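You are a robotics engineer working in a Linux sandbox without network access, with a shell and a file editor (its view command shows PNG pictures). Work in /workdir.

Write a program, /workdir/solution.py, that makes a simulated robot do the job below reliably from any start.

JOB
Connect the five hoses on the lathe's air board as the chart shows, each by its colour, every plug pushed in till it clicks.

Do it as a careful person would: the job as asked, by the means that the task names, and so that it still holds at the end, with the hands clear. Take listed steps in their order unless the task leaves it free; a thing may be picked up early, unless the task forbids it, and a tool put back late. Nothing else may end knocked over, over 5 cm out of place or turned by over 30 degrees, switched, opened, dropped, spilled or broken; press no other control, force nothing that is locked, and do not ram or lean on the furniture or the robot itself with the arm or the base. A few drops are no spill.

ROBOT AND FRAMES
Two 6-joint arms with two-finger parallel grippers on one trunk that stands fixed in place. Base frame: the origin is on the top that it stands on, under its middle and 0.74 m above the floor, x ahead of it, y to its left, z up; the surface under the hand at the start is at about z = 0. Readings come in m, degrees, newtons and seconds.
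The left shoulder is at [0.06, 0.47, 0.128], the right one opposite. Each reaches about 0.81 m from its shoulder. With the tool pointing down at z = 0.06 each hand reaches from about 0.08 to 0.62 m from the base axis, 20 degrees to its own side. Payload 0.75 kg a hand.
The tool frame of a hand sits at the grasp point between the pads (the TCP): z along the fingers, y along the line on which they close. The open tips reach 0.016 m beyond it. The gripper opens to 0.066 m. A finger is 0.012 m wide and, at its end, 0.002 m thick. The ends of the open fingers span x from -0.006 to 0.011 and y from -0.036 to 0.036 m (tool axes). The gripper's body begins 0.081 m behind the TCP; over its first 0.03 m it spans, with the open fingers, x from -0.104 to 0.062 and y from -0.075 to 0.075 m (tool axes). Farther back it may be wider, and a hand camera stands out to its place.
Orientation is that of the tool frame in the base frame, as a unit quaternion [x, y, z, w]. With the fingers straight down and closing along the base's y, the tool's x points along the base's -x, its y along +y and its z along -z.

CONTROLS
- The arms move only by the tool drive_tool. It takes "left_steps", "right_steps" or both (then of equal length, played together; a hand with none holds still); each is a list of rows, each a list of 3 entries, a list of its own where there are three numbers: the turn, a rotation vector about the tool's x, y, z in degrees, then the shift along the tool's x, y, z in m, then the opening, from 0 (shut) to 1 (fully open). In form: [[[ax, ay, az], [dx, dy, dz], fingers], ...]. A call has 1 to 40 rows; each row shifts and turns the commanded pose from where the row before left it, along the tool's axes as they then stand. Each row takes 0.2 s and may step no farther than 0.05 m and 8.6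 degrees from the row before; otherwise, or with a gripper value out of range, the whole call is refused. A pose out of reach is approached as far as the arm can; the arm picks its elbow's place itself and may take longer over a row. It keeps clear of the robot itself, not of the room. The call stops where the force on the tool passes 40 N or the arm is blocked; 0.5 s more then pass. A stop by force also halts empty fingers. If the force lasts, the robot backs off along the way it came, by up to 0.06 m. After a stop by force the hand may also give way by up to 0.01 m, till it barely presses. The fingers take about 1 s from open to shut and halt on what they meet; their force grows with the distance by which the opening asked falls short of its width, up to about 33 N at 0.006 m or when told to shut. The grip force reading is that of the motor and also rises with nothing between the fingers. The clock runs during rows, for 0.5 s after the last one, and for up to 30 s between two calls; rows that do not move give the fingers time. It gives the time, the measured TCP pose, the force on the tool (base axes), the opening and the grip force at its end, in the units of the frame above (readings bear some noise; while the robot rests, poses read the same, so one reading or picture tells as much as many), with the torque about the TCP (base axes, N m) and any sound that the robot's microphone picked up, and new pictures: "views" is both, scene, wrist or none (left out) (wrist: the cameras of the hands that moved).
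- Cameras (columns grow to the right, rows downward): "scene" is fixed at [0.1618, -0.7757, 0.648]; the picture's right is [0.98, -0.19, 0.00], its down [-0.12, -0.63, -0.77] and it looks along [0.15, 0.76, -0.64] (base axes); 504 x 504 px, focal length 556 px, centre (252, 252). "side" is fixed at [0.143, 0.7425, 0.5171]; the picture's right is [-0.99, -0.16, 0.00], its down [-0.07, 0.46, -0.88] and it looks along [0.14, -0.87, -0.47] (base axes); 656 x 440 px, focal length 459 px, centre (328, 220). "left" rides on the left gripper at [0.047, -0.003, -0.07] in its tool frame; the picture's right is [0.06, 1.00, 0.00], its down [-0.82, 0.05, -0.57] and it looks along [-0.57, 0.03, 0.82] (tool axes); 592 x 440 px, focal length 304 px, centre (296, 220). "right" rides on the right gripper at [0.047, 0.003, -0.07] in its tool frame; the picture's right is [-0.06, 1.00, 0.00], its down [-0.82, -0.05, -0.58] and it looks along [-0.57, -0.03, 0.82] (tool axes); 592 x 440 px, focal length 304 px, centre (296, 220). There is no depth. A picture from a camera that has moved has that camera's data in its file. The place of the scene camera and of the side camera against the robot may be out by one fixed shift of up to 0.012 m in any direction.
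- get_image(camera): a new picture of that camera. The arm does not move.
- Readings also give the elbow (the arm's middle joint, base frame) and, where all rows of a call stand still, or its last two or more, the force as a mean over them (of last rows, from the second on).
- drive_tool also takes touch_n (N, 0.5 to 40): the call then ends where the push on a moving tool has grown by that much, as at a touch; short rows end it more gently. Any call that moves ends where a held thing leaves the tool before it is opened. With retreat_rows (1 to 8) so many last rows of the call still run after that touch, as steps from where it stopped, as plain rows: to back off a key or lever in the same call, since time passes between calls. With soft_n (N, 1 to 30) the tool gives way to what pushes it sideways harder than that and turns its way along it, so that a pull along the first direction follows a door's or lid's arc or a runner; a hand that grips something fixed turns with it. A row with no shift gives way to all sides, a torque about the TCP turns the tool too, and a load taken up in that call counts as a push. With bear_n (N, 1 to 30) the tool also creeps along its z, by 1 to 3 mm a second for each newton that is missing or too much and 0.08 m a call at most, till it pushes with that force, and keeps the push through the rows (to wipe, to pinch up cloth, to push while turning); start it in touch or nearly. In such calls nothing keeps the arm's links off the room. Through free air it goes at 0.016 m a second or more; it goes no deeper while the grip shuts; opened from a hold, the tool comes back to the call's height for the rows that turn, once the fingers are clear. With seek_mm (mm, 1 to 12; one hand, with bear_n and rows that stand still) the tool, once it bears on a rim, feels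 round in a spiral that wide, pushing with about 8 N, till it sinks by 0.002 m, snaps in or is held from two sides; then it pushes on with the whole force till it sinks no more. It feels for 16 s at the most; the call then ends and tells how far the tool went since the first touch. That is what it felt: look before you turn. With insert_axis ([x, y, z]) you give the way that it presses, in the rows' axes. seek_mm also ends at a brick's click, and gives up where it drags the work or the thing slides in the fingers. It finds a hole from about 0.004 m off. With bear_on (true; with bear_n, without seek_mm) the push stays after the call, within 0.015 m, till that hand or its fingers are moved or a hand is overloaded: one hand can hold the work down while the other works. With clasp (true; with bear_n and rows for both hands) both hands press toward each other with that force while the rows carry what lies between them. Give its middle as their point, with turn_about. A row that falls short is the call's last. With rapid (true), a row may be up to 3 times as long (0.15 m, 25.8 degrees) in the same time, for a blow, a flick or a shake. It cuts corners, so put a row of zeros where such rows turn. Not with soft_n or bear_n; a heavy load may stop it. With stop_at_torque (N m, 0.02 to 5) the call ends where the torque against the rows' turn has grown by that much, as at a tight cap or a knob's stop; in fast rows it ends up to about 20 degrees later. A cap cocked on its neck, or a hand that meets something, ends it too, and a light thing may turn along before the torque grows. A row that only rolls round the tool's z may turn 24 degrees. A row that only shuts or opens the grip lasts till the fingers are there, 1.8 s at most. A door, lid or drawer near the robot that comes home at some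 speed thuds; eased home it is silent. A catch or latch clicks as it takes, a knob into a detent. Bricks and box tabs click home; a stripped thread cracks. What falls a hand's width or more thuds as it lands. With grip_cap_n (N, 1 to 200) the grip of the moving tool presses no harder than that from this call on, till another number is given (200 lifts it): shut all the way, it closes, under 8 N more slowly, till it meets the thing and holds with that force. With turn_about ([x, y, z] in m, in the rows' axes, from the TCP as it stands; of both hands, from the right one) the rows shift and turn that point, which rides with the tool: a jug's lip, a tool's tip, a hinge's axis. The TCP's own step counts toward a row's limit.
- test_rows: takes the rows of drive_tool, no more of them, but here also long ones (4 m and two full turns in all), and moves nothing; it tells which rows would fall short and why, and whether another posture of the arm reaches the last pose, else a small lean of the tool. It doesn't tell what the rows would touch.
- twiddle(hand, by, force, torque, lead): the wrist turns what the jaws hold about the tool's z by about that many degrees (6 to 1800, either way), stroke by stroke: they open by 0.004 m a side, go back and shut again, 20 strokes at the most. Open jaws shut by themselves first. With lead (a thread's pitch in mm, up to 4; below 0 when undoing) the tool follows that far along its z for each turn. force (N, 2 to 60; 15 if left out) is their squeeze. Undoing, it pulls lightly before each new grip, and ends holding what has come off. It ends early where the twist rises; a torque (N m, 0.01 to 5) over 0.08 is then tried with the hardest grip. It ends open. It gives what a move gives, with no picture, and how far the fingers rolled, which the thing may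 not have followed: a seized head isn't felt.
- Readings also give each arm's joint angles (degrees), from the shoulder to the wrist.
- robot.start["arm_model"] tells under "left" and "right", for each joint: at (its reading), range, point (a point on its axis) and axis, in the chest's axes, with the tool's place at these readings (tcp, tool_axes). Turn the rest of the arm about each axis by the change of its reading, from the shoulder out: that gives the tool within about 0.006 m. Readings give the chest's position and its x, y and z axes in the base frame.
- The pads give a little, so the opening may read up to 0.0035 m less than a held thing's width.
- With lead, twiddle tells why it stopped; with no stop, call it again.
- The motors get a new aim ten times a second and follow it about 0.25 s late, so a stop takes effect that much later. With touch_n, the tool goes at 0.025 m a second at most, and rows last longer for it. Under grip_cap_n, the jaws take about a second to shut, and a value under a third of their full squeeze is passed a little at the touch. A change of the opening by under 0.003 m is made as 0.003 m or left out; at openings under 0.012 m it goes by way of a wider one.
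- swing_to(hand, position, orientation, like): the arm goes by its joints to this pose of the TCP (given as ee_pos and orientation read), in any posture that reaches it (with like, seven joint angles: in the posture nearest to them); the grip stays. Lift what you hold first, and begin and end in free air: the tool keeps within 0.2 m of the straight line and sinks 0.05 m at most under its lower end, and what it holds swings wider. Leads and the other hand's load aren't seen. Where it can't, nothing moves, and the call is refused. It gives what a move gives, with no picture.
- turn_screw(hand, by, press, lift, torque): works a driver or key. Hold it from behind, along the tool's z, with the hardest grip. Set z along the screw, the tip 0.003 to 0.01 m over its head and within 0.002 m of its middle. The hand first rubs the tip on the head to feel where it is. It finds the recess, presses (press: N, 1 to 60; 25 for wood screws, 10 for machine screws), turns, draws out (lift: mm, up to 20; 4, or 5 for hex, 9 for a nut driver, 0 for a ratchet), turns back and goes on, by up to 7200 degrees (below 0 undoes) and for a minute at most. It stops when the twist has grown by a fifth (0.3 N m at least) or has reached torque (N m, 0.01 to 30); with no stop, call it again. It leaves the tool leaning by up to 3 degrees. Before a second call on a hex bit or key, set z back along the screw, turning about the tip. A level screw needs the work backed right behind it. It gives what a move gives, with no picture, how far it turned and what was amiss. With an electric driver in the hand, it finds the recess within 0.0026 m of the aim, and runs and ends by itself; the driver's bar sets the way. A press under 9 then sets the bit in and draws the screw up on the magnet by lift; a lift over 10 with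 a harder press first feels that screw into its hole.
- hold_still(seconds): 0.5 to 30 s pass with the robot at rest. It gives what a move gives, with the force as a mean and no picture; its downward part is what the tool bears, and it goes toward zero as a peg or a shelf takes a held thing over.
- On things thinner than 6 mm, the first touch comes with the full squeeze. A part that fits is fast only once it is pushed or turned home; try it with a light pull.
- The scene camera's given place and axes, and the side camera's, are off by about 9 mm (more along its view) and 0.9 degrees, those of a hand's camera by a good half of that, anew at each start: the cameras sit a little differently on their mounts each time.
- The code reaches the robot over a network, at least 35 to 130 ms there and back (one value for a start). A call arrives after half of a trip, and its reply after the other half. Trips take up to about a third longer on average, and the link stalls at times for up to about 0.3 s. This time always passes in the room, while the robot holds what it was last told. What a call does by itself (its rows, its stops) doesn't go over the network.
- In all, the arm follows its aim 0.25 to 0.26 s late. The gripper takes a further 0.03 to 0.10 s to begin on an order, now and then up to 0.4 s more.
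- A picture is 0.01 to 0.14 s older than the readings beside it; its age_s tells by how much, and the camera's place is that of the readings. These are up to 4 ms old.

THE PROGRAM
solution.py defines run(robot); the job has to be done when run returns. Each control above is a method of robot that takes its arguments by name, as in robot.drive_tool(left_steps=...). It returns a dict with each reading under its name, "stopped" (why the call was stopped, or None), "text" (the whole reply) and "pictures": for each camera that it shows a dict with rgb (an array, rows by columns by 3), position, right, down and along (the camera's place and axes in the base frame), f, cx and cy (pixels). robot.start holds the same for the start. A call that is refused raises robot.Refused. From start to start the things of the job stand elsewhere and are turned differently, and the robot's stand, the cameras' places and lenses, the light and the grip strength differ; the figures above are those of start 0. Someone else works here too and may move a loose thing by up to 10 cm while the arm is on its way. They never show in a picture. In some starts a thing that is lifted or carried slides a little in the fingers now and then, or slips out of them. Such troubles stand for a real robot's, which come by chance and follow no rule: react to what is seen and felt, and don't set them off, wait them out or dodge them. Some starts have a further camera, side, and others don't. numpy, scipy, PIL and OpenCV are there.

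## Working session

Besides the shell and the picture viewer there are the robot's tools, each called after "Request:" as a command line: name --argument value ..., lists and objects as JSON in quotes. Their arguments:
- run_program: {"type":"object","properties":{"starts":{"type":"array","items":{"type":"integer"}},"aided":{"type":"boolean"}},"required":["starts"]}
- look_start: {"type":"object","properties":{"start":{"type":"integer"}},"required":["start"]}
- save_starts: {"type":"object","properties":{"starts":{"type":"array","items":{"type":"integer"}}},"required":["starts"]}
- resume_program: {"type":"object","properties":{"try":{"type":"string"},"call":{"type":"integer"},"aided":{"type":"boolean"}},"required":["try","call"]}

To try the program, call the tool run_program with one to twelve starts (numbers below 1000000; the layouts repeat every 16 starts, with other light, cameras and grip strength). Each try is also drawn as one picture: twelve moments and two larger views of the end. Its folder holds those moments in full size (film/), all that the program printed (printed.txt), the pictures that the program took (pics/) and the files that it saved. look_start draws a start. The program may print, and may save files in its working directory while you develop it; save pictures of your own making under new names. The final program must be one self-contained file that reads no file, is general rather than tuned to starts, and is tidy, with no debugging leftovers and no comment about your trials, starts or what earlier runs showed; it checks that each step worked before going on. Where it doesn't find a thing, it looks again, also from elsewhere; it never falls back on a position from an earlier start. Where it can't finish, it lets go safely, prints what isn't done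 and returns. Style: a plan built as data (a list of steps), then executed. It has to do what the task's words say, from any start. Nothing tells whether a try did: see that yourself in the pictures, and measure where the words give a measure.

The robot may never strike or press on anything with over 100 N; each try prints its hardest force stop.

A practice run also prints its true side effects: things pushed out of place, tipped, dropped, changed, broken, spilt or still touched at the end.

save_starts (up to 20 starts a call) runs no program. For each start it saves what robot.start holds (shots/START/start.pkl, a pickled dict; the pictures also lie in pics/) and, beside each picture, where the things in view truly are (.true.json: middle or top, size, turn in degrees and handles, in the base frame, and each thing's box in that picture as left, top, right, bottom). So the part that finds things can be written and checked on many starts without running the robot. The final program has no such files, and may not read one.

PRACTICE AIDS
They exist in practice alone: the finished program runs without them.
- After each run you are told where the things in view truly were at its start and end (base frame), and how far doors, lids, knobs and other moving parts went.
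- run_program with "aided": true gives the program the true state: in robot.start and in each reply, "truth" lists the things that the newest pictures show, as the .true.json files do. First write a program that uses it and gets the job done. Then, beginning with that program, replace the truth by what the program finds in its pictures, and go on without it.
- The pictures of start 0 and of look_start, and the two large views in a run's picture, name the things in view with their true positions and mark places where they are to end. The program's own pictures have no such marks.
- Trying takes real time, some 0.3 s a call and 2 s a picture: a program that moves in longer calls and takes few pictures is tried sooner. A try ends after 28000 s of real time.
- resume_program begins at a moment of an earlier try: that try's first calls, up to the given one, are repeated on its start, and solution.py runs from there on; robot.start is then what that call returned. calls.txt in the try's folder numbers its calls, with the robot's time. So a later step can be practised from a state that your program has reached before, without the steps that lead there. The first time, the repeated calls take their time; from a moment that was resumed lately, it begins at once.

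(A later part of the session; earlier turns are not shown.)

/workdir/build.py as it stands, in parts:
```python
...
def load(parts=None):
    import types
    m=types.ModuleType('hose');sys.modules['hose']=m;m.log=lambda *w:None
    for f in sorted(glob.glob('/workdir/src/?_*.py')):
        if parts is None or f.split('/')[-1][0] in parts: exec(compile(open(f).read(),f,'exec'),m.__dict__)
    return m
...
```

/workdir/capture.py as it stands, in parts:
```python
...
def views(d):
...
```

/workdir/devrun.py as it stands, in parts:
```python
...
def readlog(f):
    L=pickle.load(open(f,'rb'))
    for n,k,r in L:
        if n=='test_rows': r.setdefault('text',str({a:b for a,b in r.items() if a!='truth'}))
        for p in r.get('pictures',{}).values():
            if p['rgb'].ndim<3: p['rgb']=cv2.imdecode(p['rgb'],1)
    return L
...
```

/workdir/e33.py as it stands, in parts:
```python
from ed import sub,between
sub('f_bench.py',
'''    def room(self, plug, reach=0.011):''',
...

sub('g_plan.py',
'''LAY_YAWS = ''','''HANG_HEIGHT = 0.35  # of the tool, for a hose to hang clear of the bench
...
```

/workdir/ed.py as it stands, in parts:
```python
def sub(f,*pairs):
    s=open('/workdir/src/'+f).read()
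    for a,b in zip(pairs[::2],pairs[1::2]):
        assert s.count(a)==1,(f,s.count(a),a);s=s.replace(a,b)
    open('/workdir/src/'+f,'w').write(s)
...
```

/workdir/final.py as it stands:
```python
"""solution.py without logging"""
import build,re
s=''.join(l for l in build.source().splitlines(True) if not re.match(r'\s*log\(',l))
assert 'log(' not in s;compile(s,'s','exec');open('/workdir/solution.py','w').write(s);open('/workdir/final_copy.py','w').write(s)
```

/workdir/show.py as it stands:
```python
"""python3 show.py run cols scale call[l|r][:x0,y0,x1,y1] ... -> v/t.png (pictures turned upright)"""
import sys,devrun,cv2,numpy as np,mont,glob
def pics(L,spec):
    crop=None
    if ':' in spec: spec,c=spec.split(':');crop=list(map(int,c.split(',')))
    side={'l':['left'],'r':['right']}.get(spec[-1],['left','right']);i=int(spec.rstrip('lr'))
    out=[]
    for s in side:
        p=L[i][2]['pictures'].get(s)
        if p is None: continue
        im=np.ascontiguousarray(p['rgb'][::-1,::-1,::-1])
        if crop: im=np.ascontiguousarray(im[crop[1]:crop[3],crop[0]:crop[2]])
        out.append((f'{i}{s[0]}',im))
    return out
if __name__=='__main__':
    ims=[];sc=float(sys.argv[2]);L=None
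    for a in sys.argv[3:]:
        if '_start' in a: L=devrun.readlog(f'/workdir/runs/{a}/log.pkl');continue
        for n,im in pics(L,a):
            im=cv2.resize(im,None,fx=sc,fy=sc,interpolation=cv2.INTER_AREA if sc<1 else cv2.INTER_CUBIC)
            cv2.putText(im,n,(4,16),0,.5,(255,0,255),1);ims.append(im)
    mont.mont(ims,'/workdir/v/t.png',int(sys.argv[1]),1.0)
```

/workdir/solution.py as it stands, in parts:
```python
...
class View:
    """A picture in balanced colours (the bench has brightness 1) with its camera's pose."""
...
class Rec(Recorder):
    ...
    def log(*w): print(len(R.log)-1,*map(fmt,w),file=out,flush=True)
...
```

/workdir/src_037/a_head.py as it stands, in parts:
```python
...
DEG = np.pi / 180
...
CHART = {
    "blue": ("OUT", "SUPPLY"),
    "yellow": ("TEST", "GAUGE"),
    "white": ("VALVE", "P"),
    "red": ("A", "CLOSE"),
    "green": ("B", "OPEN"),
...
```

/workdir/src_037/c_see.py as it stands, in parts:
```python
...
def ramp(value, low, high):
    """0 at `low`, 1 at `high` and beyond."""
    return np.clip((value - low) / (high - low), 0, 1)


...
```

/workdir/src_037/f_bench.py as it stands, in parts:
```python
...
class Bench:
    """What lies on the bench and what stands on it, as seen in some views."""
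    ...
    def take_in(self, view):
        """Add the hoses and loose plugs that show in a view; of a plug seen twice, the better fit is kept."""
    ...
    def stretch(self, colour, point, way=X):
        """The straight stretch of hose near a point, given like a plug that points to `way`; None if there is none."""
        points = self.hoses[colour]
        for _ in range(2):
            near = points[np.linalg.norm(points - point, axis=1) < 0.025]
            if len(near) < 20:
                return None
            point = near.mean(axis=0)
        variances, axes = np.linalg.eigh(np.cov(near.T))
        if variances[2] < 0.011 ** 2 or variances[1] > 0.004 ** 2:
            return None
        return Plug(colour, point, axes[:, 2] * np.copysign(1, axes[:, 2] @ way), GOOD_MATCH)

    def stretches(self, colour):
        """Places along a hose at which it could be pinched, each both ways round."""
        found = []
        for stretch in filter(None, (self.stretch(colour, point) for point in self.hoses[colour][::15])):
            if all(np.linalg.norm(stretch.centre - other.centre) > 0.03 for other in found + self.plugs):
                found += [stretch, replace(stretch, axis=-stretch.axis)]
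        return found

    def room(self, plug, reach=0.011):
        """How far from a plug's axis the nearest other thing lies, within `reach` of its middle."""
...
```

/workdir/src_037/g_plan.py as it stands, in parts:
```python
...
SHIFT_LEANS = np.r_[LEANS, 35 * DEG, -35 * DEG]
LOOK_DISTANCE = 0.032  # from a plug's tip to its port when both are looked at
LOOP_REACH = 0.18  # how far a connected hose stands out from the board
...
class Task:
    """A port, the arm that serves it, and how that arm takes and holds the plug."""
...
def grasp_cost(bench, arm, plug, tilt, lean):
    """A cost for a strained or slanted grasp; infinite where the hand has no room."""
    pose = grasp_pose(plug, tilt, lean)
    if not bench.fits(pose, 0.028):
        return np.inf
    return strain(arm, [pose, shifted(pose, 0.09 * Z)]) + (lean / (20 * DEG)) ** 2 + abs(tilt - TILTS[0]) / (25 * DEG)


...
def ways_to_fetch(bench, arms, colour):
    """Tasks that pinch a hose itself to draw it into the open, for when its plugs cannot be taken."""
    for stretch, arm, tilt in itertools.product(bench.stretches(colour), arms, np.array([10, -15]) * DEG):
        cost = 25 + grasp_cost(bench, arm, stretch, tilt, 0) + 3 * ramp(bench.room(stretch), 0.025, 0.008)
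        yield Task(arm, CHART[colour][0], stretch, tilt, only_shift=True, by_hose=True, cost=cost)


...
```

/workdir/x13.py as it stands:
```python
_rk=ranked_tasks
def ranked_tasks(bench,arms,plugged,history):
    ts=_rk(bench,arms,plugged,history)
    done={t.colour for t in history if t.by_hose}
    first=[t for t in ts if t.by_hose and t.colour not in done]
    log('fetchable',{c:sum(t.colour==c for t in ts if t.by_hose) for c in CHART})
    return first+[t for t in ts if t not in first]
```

```bash
cd /workdir && for d in runs/038_*; do echo $d; grep -E "fetchable|shift|stretch|pinched|SETBACK" $d/o.txt | cut -c1-150 | head -22; done | head -70
```

```text
runs/038_start33
8 fetchable {'blue': 29, 'yellow': 44, 'white': 10, 'red': 30, 'green': 26}
17 fetchable {'blue': 30, 'yellow': 44, 'white': 8, 'red': 29, 'green': 22}
18 task left OUT (205.2 166.8 3.5) 10.00 0.0000 0.0000 25.40 None shift
19 stretch (204.5 167.4 3.5) (-66.8 -997.8 0.0)
23 pinched 0.0052
29 fetchable {'blue': 25, 'yellow': 28, 'white': 8, 'red': 30, 'green': 23}
38 fetchable {'blue': 29, 'yellow': 37, 'white': 9, 'red': 29, 'green': 23}
39 task right VALVE (439.2 -586.8 3.5) 10.00 0.0000 0.0000 25.40 None shift
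40 SETBACK the white hose is no longer where it was seen
45 fetchable {'blue': 25, 'yellow': 28, 'white': 10, 'red': 30, 'green': 24}
54 fetchable {'blue': 25, 'yellow': 36, 'white': 6, 'red': 30, 'green': 23}
55 task right A (305.6 -321.6 3.5) 10.00 0.0000 0.0000 25.40 None shift
56 stretch (304.9 -316.4 3.5) (80.6 996.7 0.0)
60 pinched 0.0048
66 fetchable {'blue': 29, 'yellow': 28, 'white': 10, 'red': 28, 'green': 24}
75 fetchable {'blue': 25, 'yellow': 36, 'white': 7, 'red': 34, 'green': 22}
76 task right TEST (292.8 -548.8 3.5) 10.00 0.0000 0.0000 25.40 None shift
77 SETBACK the yellow hose is no longer where it was seen
82 fetchable {'blue': 25, 'yellow': 28, 'white': 8, 'red': 34, 'green': 21}
91 fetchable {'blue': 25, 'yellow': 36, 'white': 10, 'red': 34, 'green': 23}
92 task right B (332.2 -437.3 3.5) 10.00 0.0000 0.0000 25.40 None shift
93 stretch (331.7 -434.3 3.5) (189.7 981.8 -0.0)
runs/038_start35
8 fetchable {'blue': 34, 'yellow': 0, 'white': 39, 'red': 28, 'green': 28}
17 fetchable {'blue': 32, 'yellow': 4, 'white': 39, 'red': 28, 'green': 28}
18 task left OUT (180.5 38.6 3.5) 10.00 0.0000 0.0000 25.40 None shift
19 stretch (180.2 39.7 3.5) (318.1 948.1 -0.0)
23 pinched 0.0048
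29 fetchable {'blue': 33, 'yellow': 0, 'white': 44, 'red': 28, 'green': 28}
38 fetchable {'blue': 43, 'yellow': 4, 'white': 41, 'red': 28, 'green': 28}
39 task right VALVE (315.8 -40.3 3.5) 10.00 0.0000 0.0000 25.40 None shift
40 stretch (315.1 -42.2 3.5) (54.3 998.5 -0.0)
45 pinched 0.0051
51 fetchable {'blue': 38, 'yellow': 0, 'white': 42, 'red': 28, 'green': 28}
60 fetchable {'blue': 39, 'yellow': 7, 'white': 41, 'red': 27, 'green': 28}
61 task right TEST (437.5 -546.3 3.5) 10.00 0.0000 0.0000 25.40 None shift
62 SETBACK the yellow hose is no longer where it was seen
67 fetchable {'blue': 33, 'yellow': 0, 'white': 36, 'red': 28, 'green': 28}
76 fetchable {'blue': 35, 'yellow': 7, 'white': 41, 'red': 28, 'green': 28}
77 task right A (225.8 -351.1 3.5) 10.00 0.0000 0.0000 25.40 None shift
78 stretch (224.3 -351.5 3.5) (-117.1 -993.1 -0.0)
82 pinched 0.0048
88 fetchable {'blue': 38, 'yellow': 0, 'white': 41, 'red': 28, 'green': 28}
97 fetchable {'blue': 33, 'yellow': 4, 'white': 38, 'red': 28, 'green': 28}
98 task right B (329.7 -455.7 3.5) 10.00 0.0000 0.0000 25.40 None shift
runs/038_start36
8 fetchable {'blue': 6, 'yellow': 44, 'white': 0, 'red': 33, 'green': 32}
17 fetchable {'blue': 10, 'yellow': 42, 'white': 0, 'red': 28, 'green': 28}
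18 task left OUT (337.6 150.8 3.5) 10.00 0.0000 0.0000 25.40 None shift
19 stretch (337.8 150.2 3.5) (111.1 -993.8 0.0)
23 pinched 0.0050
29 fetchable {'blue': 35, 'yellow': 45, 'white': 0, 'red': 29, 'green': 28}
38 fetchable {'blue': 31, 'yellow': 45, 'white': 0, 'red': 35, 'green': 32}
39 task right TEST (185.0 -28.3 3.5) 10.00 0.0000 0.0000 25.40 None shift
40 stretch (182.5 -28.8 3.5) (-0.0 1000.0 0.0)
44 pinched 0.0048
50 fetchable {'blue': 35, 'yellow': 25, 'white': 0, 'red': 29, 'green': 28}
59 fetchable {'blue': 30, 'yellow': 31, 'white': 0, 'red': 30, 'green': 28}
60 task right A (223.1 -332.6 3.5) 10.00 0.0000 0.0000 25.40 None shift
61 stretch (222.6 -329.4 3.5) (228.4 973.6 0.0)
65 pinched 0.0046
71 fetchable {'blue': 32, 'yellow': 32, 'white': 0, 'red': 29, 'green': 28}
80 fetchable {'blue': 29, 'yellow': 33, 'white': 0, 'red': 30, 'green': 28}
81 task right B (315.2 -349.6 3.5) 10.00 0.0000 0.0000 25.40 None shift
82 stretch (314.3 -348.4 3.5) (-4.6 -1000.0 -0.0)
86 pinched 0.0043
92 fetchable {'blue': 27, 'yellow': 31, 'white': 0, 'red': 27, 'green': 30}
136 fetchable {'blue': 32, 'yellow': 44, 'white': 0, 'red': 0, 'green': 30}
runs/038_start40
```

```bash
cd /workdir && cat > e34.py <<'EOF'
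from ed import sub,between
sub('f_bench.py',
'''        """Places along a hose at which it could be pinched, each both ways round."""
        found = []
        for stretch in filter(None, (self.stretch(colour, point) for point in self.hoses[colour][::15])):
''','''        """Places along a hose, inside the bench's edges, at which it could be pinched, each both ways round."""
        found = []
        points = self.hoses[colour][np.abs(self.hoses[colour][:, 1]) < 0.47]
        for stretch in filter(None, (self.stretch(colour, point) for point in points[::15])):
''')
sub('g_plan.py',
'''    for stretch, arm, tilt in itertools.product(bench.stretches(colour), arms, np.array([10, -15]) * DEG):
        cost = 25 + grasp_cost(bench, arm, stretch, tilt, 0) + 3 * ramp(bench.room(stretch), 0.025, 0.008)
        yield Task(arm, CHART[colour][0], stretch, tilt, only_shift=True, by_hose=True, cost=cost)
''','''    for stretch in bench.stretches(colour):
        crowding = 3 * ramp(bench.room(stretch), 0.025, 0.008)
        for arm, (tilt, lean) in itertools.product(arms, FETCH_SLANTS):
            cost = 25 + crowding + grasp_cost(bench, arm, stretch, tilt, lean)
            yield Task(arm, CHART[colour][0], stretch, tilt, lean, only_shift=True, by_hose=True, cost=cost)
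''',
'''LOOK_DISTANCE = ''','''FETCH_SLANTS = np.array([[10, 0], [-15, 0], [10, 20], [10, -20]]) * DEG  # tilt and lean
LOOK_DISTANCE = ''')
EOF
python3 e34.py && python3 mk.py x13.py
```

```text
(no output)
```

Request:
run_program --starts '[33,35,36]' --aided true

```text
start 33: the program ran to its end; ended at 975 s after 536 calls; force stops 0; side effects: none; picture: runs/039_start33/film.png
truly, at the start (base frame, m): blue hose middle [0.194, 0.101, 0.004]; blue hose plug middle [0.213, 0.271, 0.007], turned -125.0 degrees; blue hose plug middle [0.167, -0.068, 0.007], turned -126.0 degrees; yellow hose middle [0.233, 0.165, 0.006]; yellow hose plug middle [0.285, 0.328, 0.007], turned -131.0 degrees; yellow hose plug middle [0.157, 0.013, 0.008], turned 61.0 degrees; white hose middle [0.35, -0.12, 0.012]; white hose plug middle [0.392, 0.041, 0.008], turned 175.0 degrees; white hose plug middle [0.254, -0.256, 0.008], turned -43.0 degrees; red hose middle [0.308, -0.189, 0.004]; red hose plug middle [0.31, -0.018, 0.007], turned -130.0 degrees; red hose plug middle [0.306, -0.36, 0.007], turned -120.0 degrees; green hose middle [0.343, -0.307, 0.005]; green hose plug middle [0.351, -0.137, 0.007], turned 177.0 degrees; green hose plug middle [0.329, -0.478, 0.007], turned -6.0 degrees; hose chart middle [0.644, -0.06, 0.193], turned -90.0 degrees
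truly, at the end (base frame, m): blue hose middle [0.334, 0.155, 0.035]; blue hose plug middle [0.42, 0.075, 0.046], turned 136.0 degrees; blue hose plug middle [0.419, 0.23, 0.046], turned 73.0 degrees; yellow hose middle [0.331, 0.092, 0.037]; yellow hose plug middle [0.419, 0.025, 0.046], turned 127.0 degrees; yellow hose plug middle [0.42, 0.15, 0.046], turned 27.0 degrees; white hose middle [0.328, -0.058, 0.036]; white hose plug middle [0.42, -0.095, 0.046], turned -105.0 degrees; white hose plug middle [0.419, -0.025, 0.046], turned -60.0 degrees; red hose middle [0.332, -0.21, 0.036]; red hose plug middle [0.419, -0.145, 0.046], turned 92.0 degrees; red hose plug middle [0.42, -0.28, 0.046], turned 87.0 degrees; green hose middle [0.334, -0.27, 0.039]; green hose plug middle [0.419, -0.195, 0.046], turned 63.0 degrees; green hose plug middle [0.42, -0.35, 0.046], turned -79.0 degrees; black filter knob middle [0.1, 0.71, 0.159], turned -90.0 degrees
Setback at port VALVE: the fingers did not close on the white hose.

start 35: the program ran to its end; ended at 1001 s after 564 calls; force stops 0; side effects: none; picture: runs/039_start35/film.png
truly, at the start (base frame, m): blue hose middle [0.201, 0.141, 0.004]; blue hose plug middle [0.238, 0.308, 0.007], turned -140.0 degrees; blue hose plug middle [0.162, -0.026, 0.007], turned -127.0 degrees; yellow hose middle [0.371, 0.041, 0.004]; yellow hose plug middle [0.379, 0.212, 0.007], turned -123.0 degrees; yellow hose plug middle [0.364, -0.13, 0.007], turned -127.0 degrees; white hose middle [0.315, -0.05, 0.004]; white hose plug middle [0.327, 0.121, 0.007], turned -128.0 degrees; white hose plug middle [0.302, -0.22, 0.007], turned -126.0 degrees; red hose middle [0.227, -0.269, 0.004]; red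 hose plug middle [0.234, -0.098, 0.007], turned -131.0 degrees; red hose plug middle [0.22, -0.44, 0.007], turned -121.0 degrees; green hose middle [0.306, -0.319, 0.004]; green hose plug middle [0.274, -0.151, 0.007], turned -113.0 degrees; green hose plug middle [0.337, -0.487, 0.007], turned -111.0 degrees; hose chart middle [0.644, -0.06, 0.193], turned -90.0 degrees
truly, at the end (base frame, m): blue hose middle [0.334, 0.156, 0.039]; blue hose plug middle [0.42, 0.23, 0.046], turned -155.0 degrees; blue hose plug middle [0.42, 0.075, 0.046], turned 11.0 degrees; yellow hose middle [0.331, 0.091, 0.035]; yellow hose plug middle [0.419, 0.15, 0.046], turned -93.0 degrees; yellow hose plug middle [0.419, 0.025, 0.046], turned -88.0 degrees; white hose middle [0.328, -0.057, 0.036]; white hose plug middle [0.42, -0.025, 0.046], turned 98.0 degrees; white hose plug middle [0.419, -0.095, 0.046], turned 87.0 degrees; red hose middle [0.331, -0.211, 0.039]; red hose plug middle [0.419, -0.145, 0.046], turned -50.0 degrees; red hose plug middle [0.42, -0.28, 0.046], turned 12.0 degrees; green hose middle [0.334, -0.27, 0.035]; green hose plug middle [0.419, -0.195, 0.046], turned 100.0 degrees; green hose plug middle [0.419, -0.35, 0.046], turned -5.0 degrees; teal bowl guard middle [0.1, 0.71, 0.108], turned -90.0 degrees
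Setback at port TEST: the fingers did not close on the yellow hose.

start 36: the program ran to its end; ended at 950 s after 547 calls; force stops 0; side effects: none; picture: runs/039_start36/film.png
truly, at the start (base frame, m): blue hose middle [0.354, 0.082, 0.004]; blue hose plug middle [0.339, 0.253, 0.007], turned -129.0 degrees; blue hose plug middle [0.369, -0.088, 0.007], turned -120.0 degrees; yellow hose middle [0.19, 0.034, 0.004]; yellow hose plug middle [0.194, 0.205, 0.007], turned -126.0 degrees; yellow hose plug middle [0.188, -0.137, 0.007], turned -119.0 degrees; white hose middle [0.381, -0.081, 0.004]; white hose plug middle [0.367, 0.089, 0.007], turned -118.0 degrees; white hose plug middle [0.394, -0.252, 0.007], turned -116.0 degrees; red hose middle [0.24, -0.208, 0.004]; red hose plug middle [0.274, -0.041, 0.007], turned -151.0 degrees; red hose plug middle [0.224, -0.378, 0.007], turned -103.0 degrees; green hose middle [0.313, -0.222, 0.004]; green hose plug middle [0.302, -0.051, 0.007], turned -119.0 degrees; green hose plug middle [0.324, -0.393, 0.007], turned -117.0 degrees; hose chart middle [0.643, -0.056, 0.193], turned -90.0 degrees
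truly, at the end (base frame, m): blue hose middle [0.334, 0.156, 0.038]; blue hose plug middle [0.42, 0.23, 0.046], turned 150.0 degrees; blue hose plug middle [0.42, 0.075, 0.046], turned 85.0 degrees; yellow hose middle [0.331, 0.091, 0.035]; yellow hose plug middle [0.42, 0.15, 0.046], turned 104.0 degrees; yellow hose plug middle [0.419, 0.025, 0.046], turned 83.0 degrees; white hose middle [0.327, -0.062, 0.041]; white hose plug middle [0.419, -0.025, 0.046], turned 87.0 degrees; white hose plug middle [0.419, -0.095, 0.046], turned 93.0 degrees; red hose middle [0.332, -0.21, 0.036]; red hose plug middle [0.42, -0.145, 0.046], turned 96.0 degrees; red hose plug middle [0.419, -0.28, 0.046], turned 78.0 degrees; green hose middle [0.333, -0.27, 0.039]; green hose plug middle [0.419, -0.195, 0.046], turned 87.0 degrees; green hose plug middle [0.419, -0.35, 0.046], turned 85.0 degrees; black filter knob middle [0.1, 0.71, 0.159], turned -90.0 degrees
```

```bash
cd /workdir; for d in runs/039_*; do echo $d; grep -E "shift|stretch|pinched|SETBACK" $d/o.txt | cut -c1-110; done; grep -B6 SETBACK runs/039_start33/o.txt runs/039_start35/o.txt | cut -c1-150
```

```text
runs/039_start33
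18 task left OUT (207.9 183.5 3.5) 10.00 0.0000 0.0000 25.40 None shift
19 stretch (206.4 185.5 3.5) (166.2 986.1 0.0)
23 pinched 0.0048
39 task right A (306.3 -317.3 3.5) 10.00 0.0000 0.0000 25.40 None shift
40 stretch (305.5 -314.7 3.5) (97.0 995.3 0.0)
44 pinched 0.0044
60 task right B (330.9 -445.8 3.5) 10.00 0.0000 0.0000 25.40 None shift
61 stretch (330.6 -446.1 3.5) (105.9 994.4 0.0)
65 pinched 0.0044
81 task right VALVE (368.7 -37.1 3.5) 10.00 -20.00 0.0000 26.40 None shift
82 stretch (368.5 -37.2 3.5) (372.5 928.0 -0.0)
86 pinched 0.0000
86 SETBACK the fingers did not close on the white hose
101 task left TEST (286.9 161.7 3.5) 10.00 0.0000 0.0000 27.14 None shift
102 stretch (285.5 162.3 3.5) (152.0 988.4 -0.0)
106 pinched 0.0048
runs/039_start35
18 task left OUT (182.4 44.3 3.5) 10.00 0.0000 0.0000 25.40 None shift
19 stretch (182.2 45.6 3.5) (332.8 943.0 -0.0)
23 pinched 0.0045
39 task right VALVE (315.7 -40.0 3.5) 10.00 0.0000 0.0000 25.40 None shift
40 stretch (315.4 -42.6 3.5) (54.1 998.5 -0.0)
44 pinched 0.0051
60 task right A (225.3 -354.4 3.5) 10.00 0.0000 0.0000 25.40 None shift
61 stretch (224.1 -354.2 3.5) (-120.9 -992.7 -0.0)
65 pinched 0.0048
81 task right TEST (242.8 -51.2 3.5) 10.00 0.0000 0.0000 25.40 None shift
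82 stretch (244.6 -50.5 3.5) (692.7 721.3 -0.0)
86 pinched 0.0000
86 SETBACK the fingers did not close on the yellow hose
101 task right B (328.9 -450.6 3.5) 10.00 0.0000 0.0000 25.40 None shift
102 stretch (325.9 -443.4 3.5) (107.1 -994.3 -0.0)
106 pinched 0.0048
runs/039_start36
18 task left OUT (337.6 152.6 3.5) 10.00 0.0000 0.0000 25.40 None shift
19 stretch (337.8 150.2 3.5) (111.1 -993.8 0.0)
23 pinched 0.0050
39 task right TEST (184.9 -29.5 3.5) 10.00 0.0000 0.0000 25.40 None shift
40 stretch (182.5 -28.8 3.5) (-0.0 1000.0 0.0)
45 pinched 0.0050
61 task right A (220.7 -337.5 3.5) 10.00 0.0000 0.0000 25.40 None shift
62 stretch (219.8 -340.0 3.5) (187.8 982.2 0.0)
66 pinched 0.0051
82 task right B (315.2 -347.1 3.5) 10.00 0.0000 0.0000 25.40 None shift
83 stretch (314.3 -345.2 3.5) (-14.2 -999.9 -0.0)
87 pinched 0.0043
103 task left VALVE (366.2 -9.1 3.5) 10.00 20.00 0.0000 26.40 None shift
104 stretch (366.1 -7.1 3.5) (68.8 -997.6 -0.0)
108 pinched 0.0050
runs/039_start33/o.txt-80 fetchable {'blue': 49, 'yellow': 57, 'white': 33, 'red': 43, 'green': 46}
runs/039_start33/o.txt-80 bench [[white (406.5 52.2 7.2) 70 0.81 0.0300] [white (260.3 -249.1 6.4) -118 0.76 0.0223] [red (314.2 -27.8 6.6) 84 0.76 0.
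runs/039_start33/o.txt-81 task right VALVE (368.7 -37.1 3.5) 10.00 -20.00 0.0000 26.40 None shift
runs/039_start33/o.txt-82 stretch (368.5 -37.2 3.5) (372.5 928.0 -0.0)
runs/039_start33/o.txt-85 down (0.5 -0.6 1.7) (-9.4 -18.3 13.4)
runs/039_start33/o.txt-86 pinched 0.0000
runs/039_start33/o.txt:86 SETBACK the fingers did not close on the white hose
--
runs/039_start35/o.txt-80 fetchable {'blue': 70, 'yellow': 33, 'white': 72, 'red': 56, 'green': 51}
runs/039_start35/o.txt-80 bench [[white (322.0 111.8 7.0) 73 0.80 0.0300] [white (297.2 -217.8 7.2) -81 0.79 0.0088] [red (236.4 -81.5 6.8) 107 0.77 0
runs/039_start35/o.txt-81 task right TEST (242.8 -51.2 3.5) 10.00 0.0000 0.0000 25.40 None shift
runs/039_start35/o.txt-82 stretch (244.6 -50.5 3.5) (692.7 721.3 -0.0)
runs/039_start35/o.txt-85 down (-0.8 -0.3 1.4) (-1.8 -0.3 8.3)
runs/039_start35/o.txt-86 pinched 0.0000
runs/039_start35/o.txt:86 SETBACK the fingers did not close on the yellow hose
```

```bash
cd /workdir && python3 show.py 2 1.0 039_start33 82r 039_start35 82r
```

```text
(no output)
```

View /workdir/v/t.png

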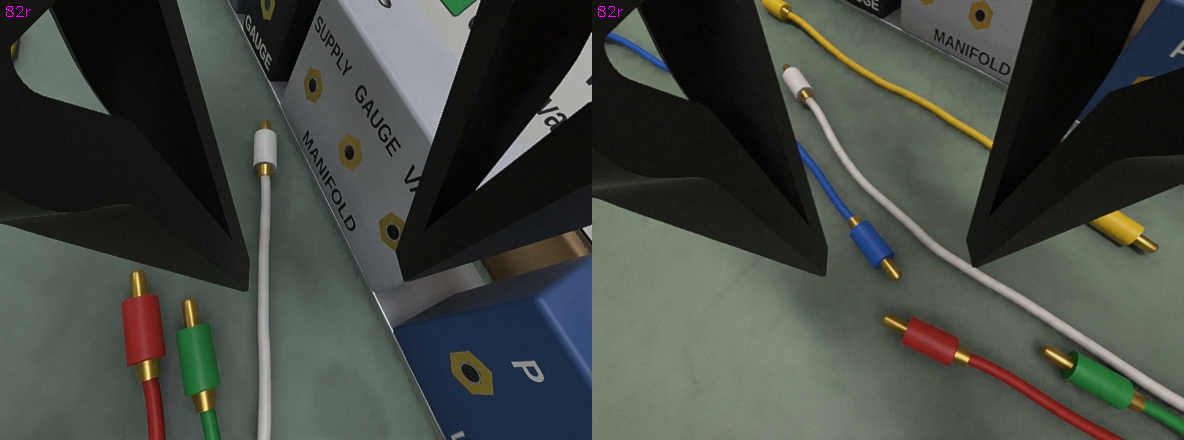

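```bash
cd /workdir && cat > e35.py <<'EOF'
from ed import sub
sub('f_bench.py',
'''        if variances[2] < 0.011 ** 2 or variances[1] > 0.004 ** 2:
            return None
''','''        widest_gap = np.diff(np.sort(near @ axes[:, 2])).max()
        if variances[2] < 0.011 ** 2 or variances[1] > 0.004 ** 2 or widest_gap > 0.006:
            return None
''',
'''"""The straight stretch of hose near a point, given like a plug that points to `way`; None if there is none."""''',
'''"""A straight, unbroken stretch of hose near a point, given like a plug that points to `way`; or None."""''')
EOF
python3 e35.py && cat > t_str.py <<'EOF'
import build,devrun,pickle,numpy as np
H=build.load()
for run,calls in (('039_start35',(82,19,40,61,102)),('039_start33',(19,40,61,82,102)),('036_start320000',(311,))):
    L=devrun.readlog(f'/workdir/runs/{run}/log.pkl');V=pickle.load(open(f'runs/{run}/views.pkl','rb'))
    for v in V:
        if v['call'] in calls and v['plug']:
            view=H.View(L[v['call']][2]['pictures'][v['arm']],v['pose'],v['gain']);b=H.Bench(v['board'],v['plugged']);b.take_in(view)
            s=b.stretch(*v['plug']);print(run,v['call'],v['plug'][0],None if s is None else s.centre.round(3))
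EOF
python3 t_str.py; python3 final.py && python3 lint.py solution.py && cp -r src src_040 && cp solution.py sol_040.py && diff sol_033.py solution.py | grep '^>' ; grep -nE "open\(|pickle|truth|log\(" solution.py; python3 -c "print([s%16 for s in (640001,651203,662404,673608,684800,696002,707205,718406,729607,740809,752010,763211)])"
```

```text
039_start35 19 blue [0.182 0.046 0.004]
039_start35 40 white [ 0.315 -0.043  0.004]
039_start35 61 red [ 0.224 -0.354  0.004]
039_start35 82 yellow None
039_start35 102 green [ 0.326 -0.443  0.004]
039_start33 19 blue [0.206 0.185 0.004]
039_start33 40 red [ 0.305 -0.315  0.004]
039_start33 61 green None
039_start33 82 white [ 0.368 -0.037  0.004]
039_start33 102 yellow [0.285 0.162 0.004]
036_start320000 311 red [ 0.042 -0.266  0.004]
undefined set()
unused {'__init__'}
attrs never set set()
long []
>     def stretch(self, colour, point, way=X):
>         """A straight, unbroken stretch of hose near a point, given like a plug that points to `way`; or None."""
>         points = self.hoses[colour]
>         for _ in range(2):
>             near = points[np.linalg.norm(points - point, axis=1) < 0.025]
>             if len(near) < 20:
>                 return None
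>             point = near.mean(axis=0)
>         variances, axes = np.linalg.eigh(np.cov(near.T))
>         widest_gap = np.diff(np.sort(near @ axes[:, 2])).max()
>         if variances[2] < 0.011 ** 2 or variances[1] > 0.004 ** 2 or widest_gap > 0.006:
>             return None
>         return Plug(colour, point, axes[:, 2] * np.copysign(1, axes[:, 2] @ way), GOOD_MATCH)
> 
>     def stretches(self, colour):
>         """Places along a hose, inside the bench's edges, at which it could be pinched, each both ways round."""
>         found = []
>         points = self.hoses[colour][np.abs(self.hoses[colour][:, 1]) < 0.47]
>         for stretch in filter(None, (self.stretch(colour, point) for point in points[::15])):
>             if all(np.linalg.norm(stretch.centre - other.centre) > 0.03 for other in found + self.plugs):
>                 found += [stretch, replace(stretch, axis=-stretch.axis)]
>         return found
> 
> FETCH_SLANTS = np.array([[10, 0], [-15, 0], [10, 20], [10, -20]]) * DEG  # tilt and lean
> HANG_HEIGHT = 0.35  # of the tool, for a hose to hang clear of the bench
> HANG_BACK = 0.09  # how far behind the tool its end then hangs
>     by_hose: bool = False  # `plug` stands for a stretch of the hose, which is taken instead
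> def at_height(pose, height):
>     return shifted(pose, (height - pose[2, 3]) * Z)
> 
> 
> def hanging_pose(bench, arm, port, tilt, yaw):
>     """The tool pose, high before a port, in which the hose hangs free behind its plug.
> 
>     It lies as far back as there is room for, since an end that comes down short is pushed into other hoses.
>     """
>     for distance, height in itertools.product((0.29, 0.25, 0.21), (HANG_HEIGHT, 0.32)):
>         pose = bench.board @ make_pose(PORT_Y[port] * Y - distance * heading(yaw) + height * Z,
>                                        attitude(yaw, min(tilt, TILTS[0])))
>         end = at_height(pose, 0)[:3, 3] - HANG_BACK * heading(yaw)
>         if end[0] > -0.03 and bench.clearance(end) > 0.04 and arm.margin(pose) > 10 * DEG and bench.fits(pose, 0.015):
>             break
>     return pose
> 
> 
> def hanging_route(bench, task, start):
>     """To the hanging pose, first straight up as far as possible so that the hose is not swept over the others."""
>     hanging = hanging_pose(bench, task.arm, task.port, task.tilt, task.lay_yaw)
>     for height in np.arange(hanging[2, 3], start[2, 3], -0.03):
>         above = at_height(start, height)
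>         if strain(task.arm, [above] + task.arm.line(above, hanging, 0.05)[:-1]) < 0.6:
>             return [above, hanging]
>     return [hanging]
>         poses += hanging_route(bench, task, poses[-1])
> def ways_to_fetch(bench, arms, colour):
>     """Tasks that pinch a hose itself to draw it into the open, for when its plugs cannot be taken."""
>     for stretch in bench.stretches(colour):
>         crowding = 3 * ramp(bench.room(stretch), 0.025, 0.008)
>         for arm, (tilt, lean) in itertools.product(arms, FETCH_SLANTS):
>             cost = 25 + crowding + grasp_cost(bench, arm, stretch, tilt, lean)
>             yield Task(arm, CHART[colour][0], stretch, tilt, lean, only_shift=True, by_hose=True, cost=cost)
> 
> 
>     strains = {arm: [min(strain(arm, [hanging_pose(bench, arm, port, TILTS[0], yaw)]), 5) for yaw in LAY_YAWS]
>                for arm in arms}
>     tasks = [task for port in PORT_Y if COLOUR_OF[port] not in looped
>              for task in tasks_for(bench, arms, port, plugged, looped, history)]
>     tasks += [task for colour, ports in CHART.items() if plugged.isdisjoint(ports)
>               for task in ways_to_fetch(bench, arms, colour) if task.cost < np.inf]
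>     for task in tasks:
>         task.cost += sum(repeat_cost(task, old) for old in history if old.colour == task.colour)
>     return sorted(tasks, key=lambda task: task.cost)
>                          (face - 0.1, outer, 0.22, -25), (0.18, 0.235, 0.25, -34)]
>     def look_from_above(self, task, drop):
>         """Go over what is to be taken, coming straight down by `drop`; returns the bench as seen from there."""
>         hover = hover_pose(self.bench, task)
>         self.move({task.arm: [shifted(hover, drop * Z), hover] if drop else [hover], **self.make_way(task.arm)})
>         near = Bench(self.board, self.plugged)
>         near.take_in(self.view(task.arm)[0])
>         return near
> 
>             near = self.look_from_above(task, 0 if attempt else 0.06)
>         self.descend(task)
>         self.close_on_sleeve(task)
> 
>     def descend(self, task):
>         """Bring the open fingers down to the bench on either side of what is to be taken."""
>         lowest = apply(pose, gripper_points(task.arm.opening))[:, 2].min()
>         self.move({task.arm: [shifted(pose, 0.012 * Z)]}, stride=0.008, look=False)
>         self.creep(task.arm, pose)
> 
>     def pinch_hose(self, task):
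>         """Find a stretch of hose anew from above it, and close the fingers on it."""
>         arm = task.arm
>         arm.opening = 0.045
>         near = self.look_from_above(task, 0.06)
>         seen = near.stretch(task.colour, task.plug.centre, task.plug.axis)
>         if seen is None:
>             raise Setback(f"the {task.colour} hose is no longer where it was seen")
>         task.plug = seen
>         arm.opening = 0.026
>         self.move({arm: [shifted(grasp_pose(task.plug, task.tilt, task.lean), 0.028 * Z)]}, stride=0.02, look=False)
>         self.descend(task)
>         self.drive.grip(arm, 0)
>         if not HOSE_RADIUS < arm.gap < SLEEVE_GAPS[1]:
>             raise Setback(f"the fingers did not close on the {task.colour} hose")
>         """Draw what is held towards the open middle of the bench and lay it down there."""
>         self.move({task.arm: hanging_route(self.bench, task, self.tool(task.arm))}, stride=0.025, look=False)
>             task = next(filter(self.can_do, tasks[:300]), None)
>             if task and task.plug and not task.by_hose:
>     "fetch": [Job.pinch_hose, Job.set_aside],
>     if task.only_shift:
>         return "fetch" if task.by_hose else "shift"
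>     return "second end" if task.lay_yaw is None else "first end"
[1, 3, 4, 8, 0, 2, 5, 6, 7, 9, 10, 11]
```

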